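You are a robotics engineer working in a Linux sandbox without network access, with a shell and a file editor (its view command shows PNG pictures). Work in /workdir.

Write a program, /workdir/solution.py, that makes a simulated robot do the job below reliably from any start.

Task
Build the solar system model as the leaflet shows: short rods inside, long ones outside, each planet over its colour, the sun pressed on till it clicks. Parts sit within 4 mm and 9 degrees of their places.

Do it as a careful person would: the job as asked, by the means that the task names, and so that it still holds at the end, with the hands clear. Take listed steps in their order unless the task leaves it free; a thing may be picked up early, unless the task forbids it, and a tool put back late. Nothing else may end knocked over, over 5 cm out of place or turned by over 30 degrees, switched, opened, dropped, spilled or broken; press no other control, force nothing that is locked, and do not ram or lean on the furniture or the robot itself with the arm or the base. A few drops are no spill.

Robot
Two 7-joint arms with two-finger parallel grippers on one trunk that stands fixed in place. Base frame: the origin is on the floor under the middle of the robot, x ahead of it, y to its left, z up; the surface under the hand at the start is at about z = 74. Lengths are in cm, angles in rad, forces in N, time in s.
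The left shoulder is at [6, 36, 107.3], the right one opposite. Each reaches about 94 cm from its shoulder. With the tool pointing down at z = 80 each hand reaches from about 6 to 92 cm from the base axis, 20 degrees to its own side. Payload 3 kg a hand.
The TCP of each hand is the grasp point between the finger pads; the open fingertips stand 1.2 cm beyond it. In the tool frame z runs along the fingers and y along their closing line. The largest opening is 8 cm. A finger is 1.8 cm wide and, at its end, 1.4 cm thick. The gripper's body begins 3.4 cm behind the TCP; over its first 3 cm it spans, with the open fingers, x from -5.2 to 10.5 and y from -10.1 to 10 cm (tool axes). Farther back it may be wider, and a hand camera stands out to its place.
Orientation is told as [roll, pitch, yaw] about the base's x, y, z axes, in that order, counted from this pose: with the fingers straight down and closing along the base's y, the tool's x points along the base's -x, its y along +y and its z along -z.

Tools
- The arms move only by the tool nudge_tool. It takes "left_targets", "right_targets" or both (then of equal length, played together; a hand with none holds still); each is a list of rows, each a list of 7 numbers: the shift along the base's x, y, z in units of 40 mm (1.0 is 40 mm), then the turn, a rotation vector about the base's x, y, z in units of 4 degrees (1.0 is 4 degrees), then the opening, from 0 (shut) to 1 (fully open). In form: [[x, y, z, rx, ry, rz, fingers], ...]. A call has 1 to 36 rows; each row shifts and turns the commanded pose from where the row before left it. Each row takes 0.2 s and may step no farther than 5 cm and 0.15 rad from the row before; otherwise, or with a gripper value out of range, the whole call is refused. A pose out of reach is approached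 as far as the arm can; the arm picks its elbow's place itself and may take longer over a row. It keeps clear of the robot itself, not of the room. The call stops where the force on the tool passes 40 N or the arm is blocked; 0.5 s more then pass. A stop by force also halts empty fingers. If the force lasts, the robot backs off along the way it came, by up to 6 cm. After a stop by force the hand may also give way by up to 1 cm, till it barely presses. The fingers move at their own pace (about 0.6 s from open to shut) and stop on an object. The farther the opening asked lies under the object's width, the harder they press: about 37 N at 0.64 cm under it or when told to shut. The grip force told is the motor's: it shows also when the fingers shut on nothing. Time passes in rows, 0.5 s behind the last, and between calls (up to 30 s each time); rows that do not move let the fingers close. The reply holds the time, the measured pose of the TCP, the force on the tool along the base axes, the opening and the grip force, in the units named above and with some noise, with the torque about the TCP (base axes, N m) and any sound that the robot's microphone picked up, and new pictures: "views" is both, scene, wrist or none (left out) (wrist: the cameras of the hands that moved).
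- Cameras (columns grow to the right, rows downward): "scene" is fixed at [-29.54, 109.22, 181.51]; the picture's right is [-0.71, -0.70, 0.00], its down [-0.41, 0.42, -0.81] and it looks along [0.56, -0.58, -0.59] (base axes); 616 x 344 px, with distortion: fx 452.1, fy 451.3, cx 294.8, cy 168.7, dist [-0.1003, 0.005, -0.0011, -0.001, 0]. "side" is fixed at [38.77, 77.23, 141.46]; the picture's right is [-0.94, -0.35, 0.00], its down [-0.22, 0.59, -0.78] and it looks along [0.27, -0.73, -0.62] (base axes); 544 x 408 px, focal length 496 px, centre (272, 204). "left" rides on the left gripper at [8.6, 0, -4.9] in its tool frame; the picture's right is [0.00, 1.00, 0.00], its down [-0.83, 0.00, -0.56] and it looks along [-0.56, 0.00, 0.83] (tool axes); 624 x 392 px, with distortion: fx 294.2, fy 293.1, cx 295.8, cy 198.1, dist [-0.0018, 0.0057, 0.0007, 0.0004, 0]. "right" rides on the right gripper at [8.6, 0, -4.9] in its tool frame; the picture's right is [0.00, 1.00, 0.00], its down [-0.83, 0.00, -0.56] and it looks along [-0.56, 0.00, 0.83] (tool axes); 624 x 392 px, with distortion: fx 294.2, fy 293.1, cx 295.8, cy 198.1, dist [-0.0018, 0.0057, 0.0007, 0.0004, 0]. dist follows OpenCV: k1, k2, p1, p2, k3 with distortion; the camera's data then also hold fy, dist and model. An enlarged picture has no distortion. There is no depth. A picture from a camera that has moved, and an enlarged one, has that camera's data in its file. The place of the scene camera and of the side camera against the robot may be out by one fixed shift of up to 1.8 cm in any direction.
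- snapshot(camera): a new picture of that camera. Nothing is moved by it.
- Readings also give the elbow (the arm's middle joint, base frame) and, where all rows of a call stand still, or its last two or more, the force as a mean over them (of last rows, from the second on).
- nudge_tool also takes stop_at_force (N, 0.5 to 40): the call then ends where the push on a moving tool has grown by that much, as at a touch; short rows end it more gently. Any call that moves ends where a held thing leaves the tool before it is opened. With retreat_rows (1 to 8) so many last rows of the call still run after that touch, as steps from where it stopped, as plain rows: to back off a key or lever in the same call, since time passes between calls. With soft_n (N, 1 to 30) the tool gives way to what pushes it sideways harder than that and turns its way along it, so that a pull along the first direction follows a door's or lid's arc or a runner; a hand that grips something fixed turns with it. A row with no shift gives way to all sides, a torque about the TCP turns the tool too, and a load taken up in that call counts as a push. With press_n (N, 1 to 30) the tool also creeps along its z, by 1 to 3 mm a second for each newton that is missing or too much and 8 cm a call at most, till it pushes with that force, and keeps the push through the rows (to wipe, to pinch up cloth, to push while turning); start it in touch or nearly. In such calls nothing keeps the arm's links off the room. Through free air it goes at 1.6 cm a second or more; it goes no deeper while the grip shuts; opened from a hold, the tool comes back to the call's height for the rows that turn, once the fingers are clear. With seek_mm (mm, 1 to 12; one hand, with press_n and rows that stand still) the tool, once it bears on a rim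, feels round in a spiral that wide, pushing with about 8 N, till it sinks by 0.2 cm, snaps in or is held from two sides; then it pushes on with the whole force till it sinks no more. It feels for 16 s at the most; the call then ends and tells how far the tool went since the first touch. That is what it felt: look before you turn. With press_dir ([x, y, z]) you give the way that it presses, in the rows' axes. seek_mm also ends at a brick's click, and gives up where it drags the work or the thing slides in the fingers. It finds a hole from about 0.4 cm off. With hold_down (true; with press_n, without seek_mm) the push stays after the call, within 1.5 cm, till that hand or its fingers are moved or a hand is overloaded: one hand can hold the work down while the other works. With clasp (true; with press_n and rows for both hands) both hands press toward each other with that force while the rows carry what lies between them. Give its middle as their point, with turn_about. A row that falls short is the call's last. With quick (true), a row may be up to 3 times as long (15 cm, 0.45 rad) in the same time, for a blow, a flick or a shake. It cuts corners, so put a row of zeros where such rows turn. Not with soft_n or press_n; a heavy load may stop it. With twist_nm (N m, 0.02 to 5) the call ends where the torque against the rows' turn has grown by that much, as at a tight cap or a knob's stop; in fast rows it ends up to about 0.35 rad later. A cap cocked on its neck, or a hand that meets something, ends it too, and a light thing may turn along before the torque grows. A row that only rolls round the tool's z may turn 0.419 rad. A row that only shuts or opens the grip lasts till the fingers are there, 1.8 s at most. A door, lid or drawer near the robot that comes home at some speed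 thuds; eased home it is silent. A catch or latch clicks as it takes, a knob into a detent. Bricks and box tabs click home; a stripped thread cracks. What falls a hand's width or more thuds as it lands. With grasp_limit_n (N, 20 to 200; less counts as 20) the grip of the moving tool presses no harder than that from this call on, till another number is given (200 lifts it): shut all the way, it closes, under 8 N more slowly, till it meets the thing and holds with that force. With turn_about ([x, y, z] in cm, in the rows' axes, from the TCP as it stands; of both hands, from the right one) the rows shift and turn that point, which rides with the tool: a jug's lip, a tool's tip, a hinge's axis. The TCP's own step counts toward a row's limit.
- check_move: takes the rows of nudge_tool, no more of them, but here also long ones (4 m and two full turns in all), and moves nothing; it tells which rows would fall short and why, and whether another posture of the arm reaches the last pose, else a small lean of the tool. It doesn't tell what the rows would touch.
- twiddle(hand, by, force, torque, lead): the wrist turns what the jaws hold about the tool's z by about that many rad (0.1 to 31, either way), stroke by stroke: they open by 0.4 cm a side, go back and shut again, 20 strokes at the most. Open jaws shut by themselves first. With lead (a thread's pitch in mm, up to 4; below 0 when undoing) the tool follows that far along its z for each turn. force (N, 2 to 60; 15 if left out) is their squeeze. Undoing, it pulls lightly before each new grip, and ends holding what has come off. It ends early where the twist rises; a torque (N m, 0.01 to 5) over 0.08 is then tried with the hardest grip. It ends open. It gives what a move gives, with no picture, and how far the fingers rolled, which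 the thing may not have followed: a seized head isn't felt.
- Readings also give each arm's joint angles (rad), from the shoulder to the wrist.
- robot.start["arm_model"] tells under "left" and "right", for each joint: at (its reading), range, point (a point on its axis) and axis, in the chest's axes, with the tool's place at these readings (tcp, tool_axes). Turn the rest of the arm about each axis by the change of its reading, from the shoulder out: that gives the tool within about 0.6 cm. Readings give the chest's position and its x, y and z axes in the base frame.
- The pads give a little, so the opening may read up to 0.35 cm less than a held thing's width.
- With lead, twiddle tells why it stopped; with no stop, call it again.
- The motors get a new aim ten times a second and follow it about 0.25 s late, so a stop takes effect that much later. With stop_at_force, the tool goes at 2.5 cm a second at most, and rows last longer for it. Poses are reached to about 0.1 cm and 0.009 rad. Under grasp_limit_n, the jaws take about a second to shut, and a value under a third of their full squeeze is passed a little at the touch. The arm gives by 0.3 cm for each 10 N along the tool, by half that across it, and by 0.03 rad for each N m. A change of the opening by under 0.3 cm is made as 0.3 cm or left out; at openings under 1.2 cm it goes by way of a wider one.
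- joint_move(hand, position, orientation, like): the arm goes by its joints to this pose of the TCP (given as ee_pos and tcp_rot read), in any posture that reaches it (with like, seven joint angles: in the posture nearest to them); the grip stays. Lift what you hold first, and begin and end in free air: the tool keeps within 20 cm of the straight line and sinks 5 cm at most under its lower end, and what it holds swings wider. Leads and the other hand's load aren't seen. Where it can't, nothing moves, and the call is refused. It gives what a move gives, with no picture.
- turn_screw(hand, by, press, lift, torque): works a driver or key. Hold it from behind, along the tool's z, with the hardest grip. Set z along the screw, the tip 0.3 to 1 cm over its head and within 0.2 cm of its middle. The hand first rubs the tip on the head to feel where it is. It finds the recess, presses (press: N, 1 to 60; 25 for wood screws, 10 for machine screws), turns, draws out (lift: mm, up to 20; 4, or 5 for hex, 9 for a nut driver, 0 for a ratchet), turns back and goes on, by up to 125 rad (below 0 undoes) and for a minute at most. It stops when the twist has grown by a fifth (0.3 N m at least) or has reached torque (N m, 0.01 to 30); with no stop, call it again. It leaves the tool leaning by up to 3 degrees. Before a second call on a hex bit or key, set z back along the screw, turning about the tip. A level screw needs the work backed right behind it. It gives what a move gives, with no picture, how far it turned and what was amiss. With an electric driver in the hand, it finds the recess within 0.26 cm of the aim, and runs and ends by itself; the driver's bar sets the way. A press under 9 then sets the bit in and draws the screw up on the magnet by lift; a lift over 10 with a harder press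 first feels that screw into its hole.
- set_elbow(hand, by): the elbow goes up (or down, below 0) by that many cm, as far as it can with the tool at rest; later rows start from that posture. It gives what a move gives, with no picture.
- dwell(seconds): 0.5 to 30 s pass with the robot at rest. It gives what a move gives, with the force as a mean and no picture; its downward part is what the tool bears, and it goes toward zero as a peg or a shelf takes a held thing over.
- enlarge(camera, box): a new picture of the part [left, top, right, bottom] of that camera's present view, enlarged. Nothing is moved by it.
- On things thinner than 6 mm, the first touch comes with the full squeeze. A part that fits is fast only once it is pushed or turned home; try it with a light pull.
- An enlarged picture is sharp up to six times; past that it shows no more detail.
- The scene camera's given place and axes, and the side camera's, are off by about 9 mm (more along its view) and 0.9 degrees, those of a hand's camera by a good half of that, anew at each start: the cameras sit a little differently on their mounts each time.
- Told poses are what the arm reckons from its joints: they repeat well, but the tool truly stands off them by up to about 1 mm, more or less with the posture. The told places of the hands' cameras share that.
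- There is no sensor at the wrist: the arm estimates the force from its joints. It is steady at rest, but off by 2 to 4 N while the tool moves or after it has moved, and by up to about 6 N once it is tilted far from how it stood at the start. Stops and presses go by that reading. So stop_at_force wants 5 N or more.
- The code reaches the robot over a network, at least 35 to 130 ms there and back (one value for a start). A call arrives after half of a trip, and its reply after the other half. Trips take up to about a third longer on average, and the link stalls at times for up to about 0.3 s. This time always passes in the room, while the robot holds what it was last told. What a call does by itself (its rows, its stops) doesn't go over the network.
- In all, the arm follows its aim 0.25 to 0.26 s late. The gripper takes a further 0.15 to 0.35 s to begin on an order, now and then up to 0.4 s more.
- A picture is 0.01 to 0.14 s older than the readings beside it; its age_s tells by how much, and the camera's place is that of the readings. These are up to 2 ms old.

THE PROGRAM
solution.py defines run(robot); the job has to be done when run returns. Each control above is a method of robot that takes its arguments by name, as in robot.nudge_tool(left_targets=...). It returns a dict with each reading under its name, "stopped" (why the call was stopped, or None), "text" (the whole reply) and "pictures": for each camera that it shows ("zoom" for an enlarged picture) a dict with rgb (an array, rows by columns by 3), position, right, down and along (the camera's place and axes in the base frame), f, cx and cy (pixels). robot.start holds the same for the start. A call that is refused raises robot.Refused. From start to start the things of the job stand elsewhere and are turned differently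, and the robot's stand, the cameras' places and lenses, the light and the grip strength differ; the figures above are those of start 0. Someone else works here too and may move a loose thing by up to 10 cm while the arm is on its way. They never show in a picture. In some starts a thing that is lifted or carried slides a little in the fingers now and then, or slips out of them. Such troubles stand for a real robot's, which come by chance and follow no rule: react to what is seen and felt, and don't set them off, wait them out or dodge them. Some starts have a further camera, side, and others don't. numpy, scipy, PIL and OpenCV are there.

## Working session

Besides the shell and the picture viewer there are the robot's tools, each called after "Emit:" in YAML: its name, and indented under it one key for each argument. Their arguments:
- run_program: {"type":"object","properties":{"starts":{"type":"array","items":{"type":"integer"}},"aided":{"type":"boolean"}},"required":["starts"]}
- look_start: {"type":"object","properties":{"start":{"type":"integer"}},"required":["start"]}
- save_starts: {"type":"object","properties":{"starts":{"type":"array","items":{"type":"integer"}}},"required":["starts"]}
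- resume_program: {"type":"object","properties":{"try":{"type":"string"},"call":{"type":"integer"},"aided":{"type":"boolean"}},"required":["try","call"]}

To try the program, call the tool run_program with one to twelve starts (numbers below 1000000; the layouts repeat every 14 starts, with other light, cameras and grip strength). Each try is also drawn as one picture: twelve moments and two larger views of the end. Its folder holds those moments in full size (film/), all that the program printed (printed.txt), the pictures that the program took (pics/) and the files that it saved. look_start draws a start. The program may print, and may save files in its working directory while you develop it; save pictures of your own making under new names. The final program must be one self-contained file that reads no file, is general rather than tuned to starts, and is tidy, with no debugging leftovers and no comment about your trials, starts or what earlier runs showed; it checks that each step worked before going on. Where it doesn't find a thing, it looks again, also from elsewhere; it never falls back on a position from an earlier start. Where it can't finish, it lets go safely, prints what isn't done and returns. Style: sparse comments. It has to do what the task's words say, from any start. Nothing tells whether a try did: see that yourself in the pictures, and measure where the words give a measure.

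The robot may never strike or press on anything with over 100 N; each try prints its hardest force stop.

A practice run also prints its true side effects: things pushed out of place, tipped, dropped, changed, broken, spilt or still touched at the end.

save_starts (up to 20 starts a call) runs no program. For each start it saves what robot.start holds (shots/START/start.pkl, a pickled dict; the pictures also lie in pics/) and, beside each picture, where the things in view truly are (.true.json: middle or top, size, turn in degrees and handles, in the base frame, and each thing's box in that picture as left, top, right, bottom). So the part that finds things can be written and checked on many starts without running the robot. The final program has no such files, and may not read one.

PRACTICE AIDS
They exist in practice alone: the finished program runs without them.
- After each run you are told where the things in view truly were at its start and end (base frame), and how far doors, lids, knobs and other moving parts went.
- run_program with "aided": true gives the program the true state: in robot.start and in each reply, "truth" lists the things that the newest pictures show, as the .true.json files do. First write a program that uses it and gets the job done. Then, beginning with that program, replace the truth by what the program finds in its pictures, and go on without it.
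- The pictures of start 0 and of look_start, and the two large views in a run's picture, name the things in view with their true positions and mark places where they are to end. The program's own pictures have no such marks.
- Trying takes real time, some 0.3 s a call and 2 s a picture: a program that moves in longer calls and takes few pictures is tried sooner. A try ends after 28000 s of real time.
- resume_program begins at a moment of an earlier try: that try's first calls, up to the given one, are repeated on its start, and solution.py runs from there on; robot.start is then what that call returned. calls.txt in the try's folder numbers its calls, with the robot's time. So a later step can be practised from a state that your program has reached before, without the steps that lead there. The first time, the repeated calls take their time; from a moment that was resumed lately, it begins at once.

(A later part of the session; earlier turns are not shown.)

Emit:
run_program:
  starts: [75,76,77,78,79,80,81,82,83,84,85,86]
  aided: true

```text
start 75: the program ran to its end; ended at 1014 s after 676 calls; force stops 0; side effects: none; picture: runs/037_start75/film.png
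truly, at the start (base frame, cm): model base middle [78.5, 1.0, 79.2], turned -90.0 degrees; short rod middle [68.5, 39.5, 77.3], turned -90.0 degrees; grey planet middle [57.9, 30.7, 75.0], turned 91.0 degrees; short rod middle [68.5, 33.7, 77.3], turned -90.0 degrees; yellow planet middle [56.6, 23.4, 75.3], turned -143.0 degrees; short rod middle [68.5, 27.9, 77.3], turned -90.0 degrees; blue and green planet middle [63.5, 20.4, 76.1], turned 101.0 degrees; short rod middle [68.5, 22.1, 77.3], turned -90.0 degrees; red planet middle [74.6, 36.4, 75.7], turned 11.0 degrees; long rod middle [68.5, -19.5, 79.1], turned -90.0 degrees; striped brown planet middle [55.0, -27.7, 76.5], turned -108.0 degrees; long rod middle [68.5, -25.3, 79.1], turned -90.0 degrees; ringed planet middle [83.8, -46.6, 75.9], turned -14.0 degrees; long rod middle [68.5, -31.1, 79.1], turned -90.0 degrees; teal planet middle [85.5, -20.0, 76.4], turned -90.0 degrees; long rod middle [68.5, -36.9, 79.1], turned -90.0 degrees
truly, at the end (base frame, cm): model base middle [78.5, 1.0, 79.2], turned -90.0 degrees; short rod middle [68.5, 39.5, 77.3], turned -90.0 degrees; grey planet middle [57.9, 30.7, 75.0], turned 91.0 degrees; short rod middle [68.5, 33.7, 77.3], turned -90.0 degrees; yellow planet middle [56.6, 23.4, 75.3], turned -143.0 degrees; short rod middle [68.5, 27.9, 77.3], turned -90.0 degrees; blue and green planet middle [63.5, 20.4, 76.1], turned 101.0 degrees; short rod middle [73.1, -5.9, 79.1], turned -105.0 degrees; red planet middle [73.1, -6.0, 81.6], turned 170.0 degrees; long rod middle [88.4, 2.8, 80.9], turned -93.0 degrees; striped brown planet middle [88.4, 2.8, 85.9], turned -9.0 degrees; long rod middle [68.5, -25.3, 79.1], turned -90.0 degrees; ringed planet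 middle [83.8, -46.6, 75.9], turned -14.0 degrees; long rod middle [68.5, -31.1, 79.1], turned -90.0 degrees; teal planet middle [85.5, -20.0, 76.4], turned -90.0 degrees; long rod middle [68.5, -36.9, 79.1], turned -90.0 degrees
cpu 95 done 4

start 76: the program ran to its end; ended at 1001 s after 670 calls; force stops 0; side effects: none; picture: runs/037_start76/film.png
truly, at the start (base frame, cm): model base middle [78.5, -4.0, 79.2], turned -90.0 degrees; short rod middle [68.5, 34.5, 77.3], turned -90.0 degrees; grey planet middle [74.5, 33.2, 75.6], turned 84.0 degrees; short rod middle [68.5, 28.7, 77.3], turned -90.0 degrees; yellow planet middle [74.0, 25.5, 75.9], turned 34.0 degrees; short rod middle [68.5, 22.9, 77.3], turned -90.0 degrees; blue and green planet middle [58.4, 23.2, 75.5], turned 171.0 degrees; short rod middle [68.5, 17.1, 77.3], turned -90.0 degrees; red planet middle [83.8, 26.0, 75.7], turned 116.0 degrees; long rod middle [68.5, -24.5, 79.1], turned -90.0 degrees; striped brown planet middle [54.3, -26.1, 76.5], turned -177.0 degrees; long rod middle [68.5, -30.3, 79.1], turned -90.0 degrees; ringed planet middle [79.2, -44.2, 76.5], turned 165.0 degrees; long rod middle [68.5, -36.1, 79.1], turned -90.0 degrees; teal planet middle [85.5, -25.0, 76.4], turned -90.0 degrees; long rod middle [68.5, -41.9, 79.1], turned -90.0 degrees
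truly, at the end (base frame, cm): model base middle [78.5, -4.0, 79.2], turned -90.0 degrees; short rod middle [68.5, 34.5, 77.3], turned -90.0 degrees; grey planet middle [74.5, 33.2, 75.6], turned 84.0 degrees; short rod middle [68.5, 28.7, 77.3], turned -90.0 degrees; yellow planet middle [83.2, -8.3, 81.6], turned -178.0 degrees; short rod middle [68.5, 22.9, 77.3], turned -90.0 degrees; blue and green planet middle [58.4, 23.2, 75.5], turned 171.0 degrees; short rod middle [83.2, -8.3, 79.1], turned -97.0 degrees; red planet middle [83.8, 26.0, 75.7], turned 115.0 degrees; long rod middle [88.6, -2.2, 80.9], turned -5.0 degrees; striped brown planet middle [88.8, -2.2, 85.9], turned -88.0 degrees; long rod middle [68.5, -30.3, 79.1], turned -90.0 degrees; ringed planet middle [79.2, -44.2, 76.5], turned 165.0 degrees; long rod middle [68.5, -36.1, 79.1], turned -90.0 degrees; teal planet middle [85.5, -25.0, 76.4], turned -90.0 degrees; long rod middle [68.5, -41.9, 79.1], turned -90.0 degrees
cpu 85 done 4

start 77: the program ran to its end; ended at 865 s after 575 calls; force stops 0; side effects: none; picture: runs/037_start77/film.png
truly, at the start (base frame, cm): model base middle [78.5, 1.0, 79.2], turned -90.0 degrees; short rod middle [68.5, 39.5, 77.3], turned -90.0 degrees; grey planet middle [76.2, 34.5, 75.6], turned 51.0 degrees; short rod middle [68.5, 33.7, 77.3], turned -90.0 degrees; yellow planet middle [72.6, 19.2, 75.9], turned 70.0 degrees; short rod middle [68.5, 27.9, 77.3], turned -90.0 degrees; blue and green planet middle [81.9, 32.3, 76.1], turned -111.0 degrees; short rod middle [68.5, 22.1, 77.3], turned -90.0 degrees; red planet middle [58.3, 34.9, 75.1], turned 152.0 degrees; long rod middle [68.5, -19.5, 79.1], turned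 -90.0 degrees; striped brown planet middle [73.6, -19.2, 77.1], turned -157.0 degrees; long rod middle [68.5, -25.3, 79.1], turned -90.0 degrees; ringed planet middle [62.9, -39.3, 76.5], turned 150.0 degrees; long rod middle [68.5, -31.1, 79.1], turned -90.0 degrees; teal planet middle [85.5, -20.0, 76.4], turned -90.0 degrees; long rod middle [68.5, -36.9, 79.1], turned -90.0 degrees
truly, at the end (base frame, cm): model base middle [78.5, 1.0, 79.2], turned -90.0 degrees; short rod middle [68.5, 39.5, 77.3], turned -90.0 degrees; grey planet middle [76.2, 34.5, 75.6], turned 51.0 degrees; short rod middle [68.5, 33.7, 77.3], turned -90.0 degrees; yellow planet middle [83.3, -3.3, 81.6], turned 136.0 degrees; short rod middle [68.5, 27.9, 77.3], turned -90.0 degrees; blue and green planet middle [81.9, 32.3, 76.1], turned -111.0 degrees; red planet middle [58.3, 34.9, 75.1], turned 152.0 degrees; long rod middle [88.5, 2.8, 80.9], turned -93.0 degrees; striped brown planet middle [88.6, 2.8, 85.9], turned -119.0 degrees; long rod middle [68.5, -25.3, 79.1], turned -90.0 degrees; ringed planet middle [62.9, -39.3, 76.5], turned 150.0 degrees; long rod middle [68.5, -31.1, 79.1], turned -90.0 degrees; teal planet middle [85.5, -20.0, 76.4], turned -90.0 degrees; long rod middle [68.5, -36.9, 79.1], turned -90.0 degrees; dark blue planet middle [62.8, -19.4, 76.3], turned -29.0 degrees
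cpu 51 done 4

start 78: the program ran to its end; ended at 868 s after 599 calls; force stops 0; side effects: none; picture: runs/037_start78/film.png
truly, at the start (base frame, cm): model base middle [78.5, -4.0, 79.2], turned -90.0 degrees; short rod middle [68.5, 34.5, 77.3], turned -90.0 degrees; grey planet middle [59.5, 25.5, 75.0], turned -71.0 degrees; short rod middle [68.5, 28.7, 77.3], turned -90.0 degrees; yellow planet middle [76.1, 31.9, 75.9], turned -96.0 degrees; short rod middle [68.5, 22.9, 77.3], turned -90.0 degrees; blue and green planet middle [63.1, 31.5, 76.1], turned -86.0 degrees; short rod middle [68.5, 17.1, 77.3], turned -90.0 degrees; red planet middle [58.9, 15.5, 75.1], turned -163.0 degrees; long rod middle [68.5, -24.5, 79.1], turned -90.0 degrees; striped brown planet middle [77.0, -25.0, 77.1], turned -90.0 degrees; long rod middle [68.5, -30.3, 79.1], turned -90.0 degrees; ringed planet middle [72.3, -48.4, 75.9], turned 16.0 degrees; long rod middle [68.5, -36.1, 79.1], turned -90.0 degrees; teal planet middle [85.5, -25.0, 76.4], turned -90.0 degrees; long rod middle [68.5, -41.9, 79.1], turned -90.0 degrees
truly, at the end (base frame, cm): model base middle [78.5, -4.0, 79.2], turned -90.0 degrees; short rod middle [68.5, 34.5, 77.3], turned -90.0 degrees; grey planet middle [73.3, -4.0, 81.6], turned 144.0 degrees; short rod middle [68.5, 28.7, 77.3], turned -90.0 degrees; yellow planet middle [76.1, 31.9, 75.9], turned -96.0 degrees; short rod middle [68.5, 22.9, 77.3], turned -90.0 degrees; blue and green planet middle [63.1, 31.5, 76.1], turned -86.0 degrees; short rod middle [73.3, -4.0, 79.1], turned -150.0 degrees; red planet middle [58.9, 15.5, 75.1], turned -163.0 degrees; long rod middle [88.6, -2.1, 80.9],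 turned 1.0 degrees; striped brown planet middle [88.8, -2.0, 85.9], turned 4.0 degrees; long rod middle [68.5, -30.3, 79.1], turned -90.0 degrees; ringed planet middle [72.3, -48.4, 75.9], turned 16.0 degrees; long rod middle [68.5, -36.1, 79.1], turned -90.0 degrees; teal planet middle [85.5, -25.0, 76.4], turned -90.0 degrees; long rod middle [68.5, -41.9, 79.1], turned -90.0 degrees
cpu 75 done 4

start 79: the program ran to its end; ended at 883 s after 597 calls; force stops 0; side effects: none; picture: runs/037_start79/film.png
truly, at the start (base frame, cm): model base middle [78.5, -9.0, 79.2], turned -90.0 degrees; short rod middle [68.5, 29.5, 77.3], turned -90.0 degrees; grey planet middle [63.7, 10.0, 75.6], turned -90.0 degrees; short rod middle [68.5, 23.7, 77.3], turned -90.0 degrees; yellow planet middle [64.4, 22.7, 75.9], turned 155.0 degrees; short rod middle [68.5, 17.9, 77.3], turned -90.0 degrees; blue and green planet middle [58.6, 19.1, 75.5], turned -172.0 degrees; short rod middle [68.5, 12.1, 77.3], turned -90.0 degrees; red planet middle [74.2, 19.8, 75.7], turned 28.0 degrees; long rod middle [68.5, -29.5, 79.1], turned -90.0 degrees; striped brown planet middle [76.4, -35.4, 77.1], turned -126.0 degrees; long rod middle [68.5, -35.3, 79.1], turned -90.0 degrees; ringed planet middle [59.5, -49.1, 75.9], turned 138.0 degrees; long rod middle [68.5, -41.1, 79.1], turned -90.0 degrees; teal planet middle [85.5, -30.0, 76.4], turned -90.0 degrees; long rod middle [68.5, -46.9, 79.1], turned -90.0 degrees
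truly, at the end (base frame, cm): model base middle [78.5, -9.0, 79.2], turned -90.0 degrees; short rod middle [68.5, 29.5, 77.3], turned -90.0 degrees; grey planet middle [63.7, 10.0, 75.6], turned -90.0 degrees; short rod middle [68.5, 23.7, 77.3], turned -90.0 degrees; yellow planet middle [64.4, 22.7, 75.9], turned 155.0 degrees; short rod middle [68.5, 17.9, 77.3], turned -90.0 degrees; blue and green planet middle [58.6, 19.1, 75.5], turned -172.0 degrees; short rod middle [73.1, -16.0, 79.1], turned -97.0 degrees; red planet middle [73.1, -16.0, 81.6], turned 128.0 degrees; long rod middle [88.6, -7.2, 80.9], turned -10.0 degrees; striped brown planet middle [88.9, -7.1, 85.9], turned -34.0 degrees; long rod middle [68.5, -35.3, 79.1], turned -90.0 degrees; ringed planet middle [59.5, -49.1, 75.9], turned 138.0 degrees; long rod middle [68.5, -41.1, 79.1], turned -90.0 degrees; teal planet middle [85.5, -30.0, 76.4], turned -90.0 degrees; long rod middle [68.5, -46.9, 79.1], turned -90.0 degrees
cpu 66 done 4

start 80: the program ran to its end; ended at 796 s after 563 calls; force stops 0; side effects: none; picture: runs/037_start80/film.png
truly, at the start (base frame, cm): model base middle [78.5, 11.0, 79.2], turned -90.0 degrees; short rod middle [68.5, 49.5, 77.3], turned -90.0 degrees; grey planet middle [59.3, 28.9, 75.0], turned 177.0 degrees; short rod middle [68.5, 43.7, 77.3], turned -90.0 degrees; yellow planet middle [57.4, 40.4, 75.3], turned 23.0 degrees; short rod middle [68.5, 37.9, 77.3], turned -90.0 degrees; blue and green planet middle [73.3, 42.6, 76.1], turned 179.0 degrees; short rod middle [68.5, 32.1, 77.3], turned -90.0 degrees; red planet middle [62.7, 41.6, 75.7], turned 173.0 degrees; long rod middle [68.5, -9.5, 79.1], turned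 -90.0 degrees; striped brown planet middle [62.9, -23.1, 77.1], turned -35.0 degrees; long rod middle [68.5, -15.3, 79.1], turned -90.0 degrees; ringed planet middle [76.5, -37.3, 75.9], turned 77.0 degrees; long rod middle [68.5, -21.1, 79.1], turned -90.0 degrees; teal planet middle [84.5, -12.0, 76.4], turned 87.0 degrees; long rod middle [68.5, -26.9, 79.1], turned -90.0 degrees
truly, at the end (base frame, cm): model base middle [78.5, 11.0, 79.2], turned -90.0 degrees; short rod middle [68.5, 49.5, 77.3], turned -90.0 degrees; grey planet middle [59.3, 28.9, 75.0], turned 177.0 degrees; short rod middle [68.5, 43.7, 77.3], turned -90.0 degrees; yellow planet middle [57.4, 40.4, 75.3], turned 23.0 degrees; short rod middle [68.5, 37.9, 77.3], turned -90.0 degrees; blue and green planet middle [73.3, 42.6, 76.1], turned 179.0 degrees; short rod middle [73.2, 4.0, 79.1], turned -112.0 degrees; red planet middle [73.1, 4.0, 81.6], turned -103.0 degrees; long rod middle [88.6, 12.8, 80.9], turned -84.0 degrees; striped brown planet middle [88.7, 12.8, 85.9], turned -26.0 degrees; long rod middle [68.5, -15.3, 79.1], turned -90.0 degrees; ringed planet middle [76.5, -37.3, 75.9], turned 77.0 degrees; long rod middle [68.5, -21.1, 79.1], turned -90.0 degrees; teal planet middle [84.5, -12.0, 76.4], turned 87.0 degrees; long rod middle [68.5, -26.9, 79.1], turned -90.0 degrees
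cpu 64 done 4

start 81: the program ran to its end; ended at 991 s after 630 calls; force stops 0; side effects: none; picture: runs/037_start81/film.png
truly, at the start (base frame, cm): model base middle [78.5, 11.0, 79.2], turned -90.0 degrees; short rod middle [68.5, 49.5, 77.3], turned -90.0 degrees; grey planet middle [58.9, 38.4, 75.0], turned -178.0 degrees; short rod middle [68.5, 43.7, 77.3], turned -90.0 degrees; yellow planet middle [58.3, 48.9, 75.3], turned -33.0 degrees; short rod middle [68.5, 37.9, 77.3], turned -90.0 degrees; blue and green planet middle [80.0, 35.7, 76.1], turned -168.0 degrees; short rod middle [68.5, 32.1, 77.3], turned -90.0 degrees; red planet middle [75.6, 47.6, 75.7], turned -71.0 degrees; long rod middle [68.5, -9.5, 79.1], turned -90.0 degrees; striped brown planet middle [77.1, -14.0, 77.1], turned -21.0 degrees; long rod middle [68.5, -15.3, 79.1], turned -90.0 degrees; ringed planet middle [79.9, -29.3, 76.5], turned -74.0 degrees; long rod middle [68.5, -21.1, 79.1], turned -90.0 degrees; teal planet middle [85.5, -10.0, 76.4], turned -90.0 degrees; long rod middle [68.5, -26.9, 79.1], turned -90.0 degrees
truly, at the end (base frame, cm): model base middle [78.5, 11.0, 79.2], turned -90.0 degrees; grey planet middle [58.9, 38.4, 75.0], turned -178.0 degrees; yellow planet middle [58.3, 48.9, 75.3], turned -33.0 degrees; blue and green planet middle [80.0, 35.7, 76.1], turned -168.0 degrees; red planet middle [73.1, 4.1, 81.6], turned 22.0 degrees; long rod middle [88.4, 12.8, 80.9], turned -100.0 degrees; striped brown planet middle [88.3, 12.8, 85.9], turned -21.0 degrees; long rod middle [68.5, -15.3, 79.1], turned -90.0 degrees; ringed planet middle [79.9, -29.3, 76.5], turned -74.0 degrees; long rod middle [68.5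, -21.1, 79.1], turned -90.0 degrees; teal planet middle [85.5, -10.0, 76.4], turned -90.0 degrees; long rod middle [68.5, -26.9, 79.1], turned -90.0 degrees; dark blue planet middle [63.5, -9.0, 76.3], turned -168.0 degrees; orange sun middle [85.5, -19.0, 77.4], turned -90.0 degrees
cpu 75 done 4

start 82: the program ran to its end; ended at 1203 s after 737 calls; force stops 0; side effects: none; picture: runs/037_start82/film.png
truly, at the start (base frame, cm): model base middle [78.5, -9.0, 79.2], turned -90.0 degrees; short rod middle [68.5, 29.5, 77.3], turned -90.0 degrees; grey planet middle [86.6, 27.8, 75.6], turned 111.0 degrees; short rod middle [68.5, 23.7, 77.3], turned -90.0 degrees; yellow planet middle [76.4, 19.0, 75.9], turned -6.0 degrees; short rod middle [68.5, 17.9, 77.3], turned -90.0 degrees; blue and green planet middle [77.0, 12.2, 76.1], turned -150.0 degrees; short rod middle [68.5, 12.1, 77.3], turned -90.0 degrees; red planet middle [58.6, 9.3, 75.1], turned -42.0 degrees; long rod middle [68.5, -29.5, 79.1], turned -90.0 degrees; striped brown planet middle [62.7, -32.6, 77.1], turned -174.0 degrees; long rod middle [68.5, -35.3, 79.1], turned -90.0 degrees; ringed planet middle [85.2, -52.6, 75.9], turned -85.0 degrees; long rod middle [68.5, -41.1, 79.1], turned -90.0 degrees; teal planet middle [83.6, -29.0, 76.4], turned -26.0 degrees; long rod middle [68.5, -46.9, 79.1], turned -90.0 degrees
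truly, at the end (base frame, cm): model base middle [78.5, -9.0, 79.2], turned -90.0 degrees; short rod middle [68.5, 29.5, 77.3], turned -90.0 degrees; grey planet middle [86.6, 27.8, 75.6], turned 111.0 degrees; short rod middle [68.5, 23.7, 77.3], turned -90.0 degrees; yellow planet middle [83.2, -13.3, 81.6], turned -174.0 degrees; short rod middle [68.5, 17.9, 77.3], turned -90.0 degrees; blue and green planet middle [77.0, 12.2, 76.1], turned -150.0 degrees; short rod middle [83.2, -13.3, 79.1], turned -105.0 degrees; red planet middle [58.6, 9.3, 75.1], turned -42.0 degrees; long rod middle [88.4, -7.2, 80.9], turned -7.0 degrees; striped brown planet middle [88.4, -7.2, 85.9], turned -152.0 degrees; long rod middle [68.5, -35.3, 79.1], turned -90.0 degrees; ringed planet middle [85.2, -52.6, 75.9], turned -85.0 degrees; long rod middle [68.5, -41.1, 79.1], turned -90.0 degrees; teal planet middle [83.6, -29.0, 76.4], turned -26.0 degrees; long rod middle [68.5, -46.9, 79.1], turned -90.0 degrees
cpu 108 done 4

start 83: the program ran to its end; ended at 801 s after 553 calls; force stops 0; side effects: none; picture: runs/037_start83/film.png
truly, at the start (base frame, cm): model base middle [79.4, -10.5, 79.2], turned -90.0 degrees; short rod middle [69.4, 28.0, 77.3], turned -90.0 degrees; grey planet middle [86.5, 8.2, 75.6], turned -112.0 degrees; short rod middle [69.4, 22.2, 77.3], turned -90.0 degrees; yellow planet middle [73.3, 18.0, 75.9], turned 89.0 degrees; short rod middle [69.4, 16.4, 77.3], turned -90.0 degrees; blue and green planet middle [56.9, 6.9, 75.5], turned 43.0 degrees; short rod middle [69.4, 10.6, 77.3], turned -90.0 degrees; red planet middle [78.3, 21.8, 75.7], turned -99.0 degrees; long rod middle [69.4, -31.0, 79.1],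 turned -90.0 degrees; striped brown planet middle [75.2, -32.4, 77.1], turned 168.0 degrees; long rod middle [69.4, -36.8, 79.1], turned -90.0 degrees; ringed planet middle [60.7, -51.4, 76.0], turned -104.0 degrees; long rod middle [69.4, -42.6, 79.1], turned -90.0 degrees; teal planet middle [86.4, -31.5, 76.4], turned -90.0 degrees; long rod middle [69.4, -48.4, 79.1], turned -90.0 degrees
truly, at the end (base frame, cm): model base middle [79.4, -10.5, 79.2], turned -90.0 degrees; short rod middle [69.4, 28.0, 77.3], turned -90.0 degrees; grey planet middle [86.5, 8.2, 75.6], turned -112.0 degrees; short rod middle [69.4, 22.2, 77.3], turned -90.0 degrees; yellow planet middle [84.1, -14.8, 81.6], turned 86.0 degrees; short rod middle [69.4, 16.4, 77.3], turned -90.0 degrees; blue and green planet middle [56.9, 6.9, 75.5], turned 43.0 degrees; short rod middle [84.1, -14.8, 79.1], turned -98.0 degrees; red planet middle [78.3, 21.8, 75.7], turned -99.0 degrees; long rod middle [89.5, -8.7, 80.9], turned -17.0 degrees; striped brown planet middle [89.8, -8.6, 85.9], turned -126.0 degrees; long rod middle [69.4, -36.8, 79.1], turned -90.0 degrees; ringed planet middle [60.7, -51.4, 76.0], turned -104.0 degrees; long rod middle [69.4, -42.6, 79.1], turned -90.0 degrees; teal planet middle [86.4, -31.5, 76.4], turned -90.0 degrees; long rod middle [69.4, -48.4, 79.1], turned -90.0 degrees
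cpu 56 done 4

start 84: the program ran to its end; ended at 1143 s after 711 calls; force stops 0; side effects: none; picture: runs/037_start84/film.png
truly, at the start (base frame, cm): model base middle [78.5, 6.0, 79.2], turned -90.0 degrees; short rod middle [68.5, 44.5, 77.3], turned -90.0 degrees; grey planet middle [85.5, 25.4, 75.6], turned -20.0 degrees; short rod middle [68.5, 38.7, 77.3], turned -90.0 degrees; yellow planet middle [72.8, 25.4, 75.9], turned 97.0 degrees; short rod middle [68.5, 32.9, 77.3], turned -90.0 degrees; blue and green planet middle [76.6, 42.5, 76.1], turned 91.0 degrees; short rod middle [68.5, 27.1, 77.3], turned -90.0 degrees; red planet middle [56.2, 35.1, 75.1], turned 43.0 degrees; long rod middle [68.5, -14.5, 79.1], turned -90.0 degrees; striped brown planet middle [59.3, -26.7, 76.5], turned -116.0 degrees; long rod middle [68.5, -20.3, 79.1], turned -90.0 degrees; ringed planet middle [84.3, -33.5, 76.5], turned 36.0 degrees; long rod middle [68.5, -26.1, 79.1], turned -90.0 degrees; teal planet middle [85.5, -15.0, 76.4], turned -90.0 degrees; long rod middle [68.5, -31.9, 79.1], turned -90.0 degrees
truly, at the end (base frame, cm): model base middle [78.5, 6.0, 79.2], turned -90.0 degrees; short rod middle [68.5, 44.5, 77.3], turned -90.0 degrees; grey planet middle [85.5, 25.4, 75.6], turned -20.0 degrees; short rod middle [68.5, 38.7, 77.3], turned -90.0 degrees; yellow planet middle [72.8, 25.4, 75.9], turned 97.0 degrees; short rod middle [68.5, 32.9, 77.3], turned -90.0 degrees; blue and green planet middle [77.9, 13.6, 81.6], turned 18.0 degrees; short rod middle [77.9, 13.6, 79.1], turned -22.0 degrees; red planet middle [56.2, 35.1, 75.1], turned 43.0 degrees; long rod middle [88.5, 7.8, 80.9], turned -97.0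 degrees; striped brown planet middle [88.5, 7.8, 85.9], turned -126.0 degrees; long rod middle [68.5, -20.3, 79.1], turned -90.0 degrees; ringed planet middle [84.3, -33.5, 76.5], turned 36.0 degrees; long rod middle [68.5, -26.1, 79.1], turned -90.0 degrees; teal planet middle [85.5, -15.0, 76.4], turned -90.0 degrees; long rod middle [68.5, -31.9, 79.1], turned -90.0 degrees
cpu 97 done 4

start 85: the program ran to its end; ended at 1323 s after 838 calls; force stops 0; side effects: none; picture: runs/037_start85/film.png
truly, at the start (base frame, cm): model base middle [78.5, 6.0, 79.2], turned -90.0 degrees; short rod middle [68.5, 44.5, 77.3], turned -90.0 degrees; grey planet middle [72.2, 39.8, 75.6], turned -142.0 degrees; short rod middle [68.5, 38.7, 77.3], turned -90.0 degrees; yellow planet middle [86.3, 33.4, 75.9], turned -53.0 degrees; short rod middle [68.5, 32.9, 77.3], turned -90.0 degrees; blue and green planet middle [58.0, 23.6, 75.5], turned 164.0 degrees; short rod middle [68.5, 27.1, 77.3], turned -90.0 degrees; red planet middle [59.5, 32.9, 75.1], turned -64.0 degrees; long rod middle [68.5, -14.5, 79.1], turned -90.0 degrees; striped brown planet middle [73.7, -17.5, 77.1], turned -122.0 degrees; long rod middle [68.5, -20.3, 79.1], turned -90.0 degrees; ringed planet middle [85.7, -32.6, 76.5], turned 63.0 degrees; long rod middle [68.5, -26.1, 79.1], turned -90.0 degrees; teal planet middle [85.5, -15.0, 76.4], turned -90.0 degrees; long rod middle [68.5, -31.9, 79.1], turned -90.0 degrees
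truly, at the end (base frame, cm): model base middle [78.5, 6.0, 79.2], turned -90.0 degrees; short rod middle [68.5, 44.5, 77.3], turned -90.0 degrees; grey planet middle [73.3, 6.0, 81.6], turned -42.0 degrees; short rod middle [68.5, 38.7, 77.3], turned -90.0 degrees; yellow planet middle [86.3, 33.4, 75.9], turned -53.0 degrees; short rod middle [68.5, 32.9, 77.3], turned -90.0 degrees; blue and green planet middle [58.0, 23.6, 75.5], turned 164.0 degrees; short rod middle [73.3, 6.0, 79.1], turned -151.0 degrees; red planet middle [59.5, 32.9, 75.1], turned -64.0 degrees; long rod middle [91.7, 3.8, 76.8], turned 57.0 degrees; striped brown planet middle [88.6, 7.8, 80.5], turned 156.0 degrees; long rod middle [68.5, -20.3, 79.1], turned -90.0 degrees; ringed planet middle [85.7, -32.6, 76.5], turned 63.0 degrees; long rod middle [68.5, -26.1, 79.1], turned -90.0 degrees; teal planet middle [85.5, -15.0, 76.4], turned -90.0 degrees; long rod middle [68.5, -31.9, 79.1], turned -90.0 degrees
cpu 95 done 3

start 86: the program ran to its end; ended at 902 s after 589 calls; force stops 0; side effects: none; picture: runs/037_start86/film.png
truly, at the start (base frame, cm): model base middle [78.5, -9.0, 79.2], turned -90.0 degrees; short rod middle [68.5, 29.5, 77.3], turned -90.0 degrees; grey planet middle [73.5, 16.1, 75.6], turned -94.0 degrees; short rod middle [68.5, 23.7, 77.3], turned -90.0 degrees; yellow planet middle [59.0, 6.9, 75.3], turned -67.0 degrees; short rod middle [68.5, 17.9, 77.3], turned -90.0 degrees; blue and green planet middle [73.3, 10.0, 76.1], turned 107.0 degrees; short rod middle [68.5, 12.1, 77.3], turned -90.0 degrees; red planet middle [76.3, 21.3, 75.7], turned 126.0 degrees; long rod middle [68.5, -29.5, 79.1], turned -90.0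 degrees; striped brown planet middle [73.3, -32.9, 77.1], turned -10.0 degrees; long rod middle [68.5, -35.3, 79.1], turned -90.0 degrees; ringed planet middle [82.3, -47.8, 76.5], turned 84.0 degrees; long rod middle [68.5, -41.1, 79.1], turned -90.0 degrees; teal planet middle [85.5, -30.0, 76.4], turned -90.0 degrees; long rod middle [68.5, -46.9, 79.1], turned -90.0 degrees
truly, at the end (base frame, cm): model base middle [78.5, -9.0, 79.2], turned -90.0 degrees; short rod middle [68.5, 29.5, 77.3], turned -90.0 degrees; grey planet middle [73.5, 16.1, 75.6], turned -94.0 degrees; short rod middle [68.5, 23.7, 77.3], turned -90.0 degrees; yellow planet middle [83.4, -13.5, 81.6], turned 169.0 degrees; short rod middle [68.5, 17.9, 77.3], turned -90.0 degrees; blue and green planet middle [73.3, 10.0, 76.1], turned 107.0 degrees; short rod middle [83.3, -13.4, 79.2], turned -22.0 degrees; red planet middle [76.3, 21.3, 75.7], turned 126.0 degrees; long rod middle [88.4, -7.2, 80.9], turned -6.0 degrees; striped brown planet middle [84.2, -2.9, 78.9], turned -160.0 degrees; long rod middle [68.5, -35.3, 79.1], turned -90.0 degrees; ringed planet middle [82.3, -47.8, 76.5], turned 84.0 degrees; long rod middle [68.5, -41.1, 79.1], turned -90.0 degrees; teal planet middle [85.5, -30.0, 76.4], turned -90.0 degrees; long rod middle [68.5, -46.9, 79.1], turned -90.0 degrees
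cpu 64 done 3
```

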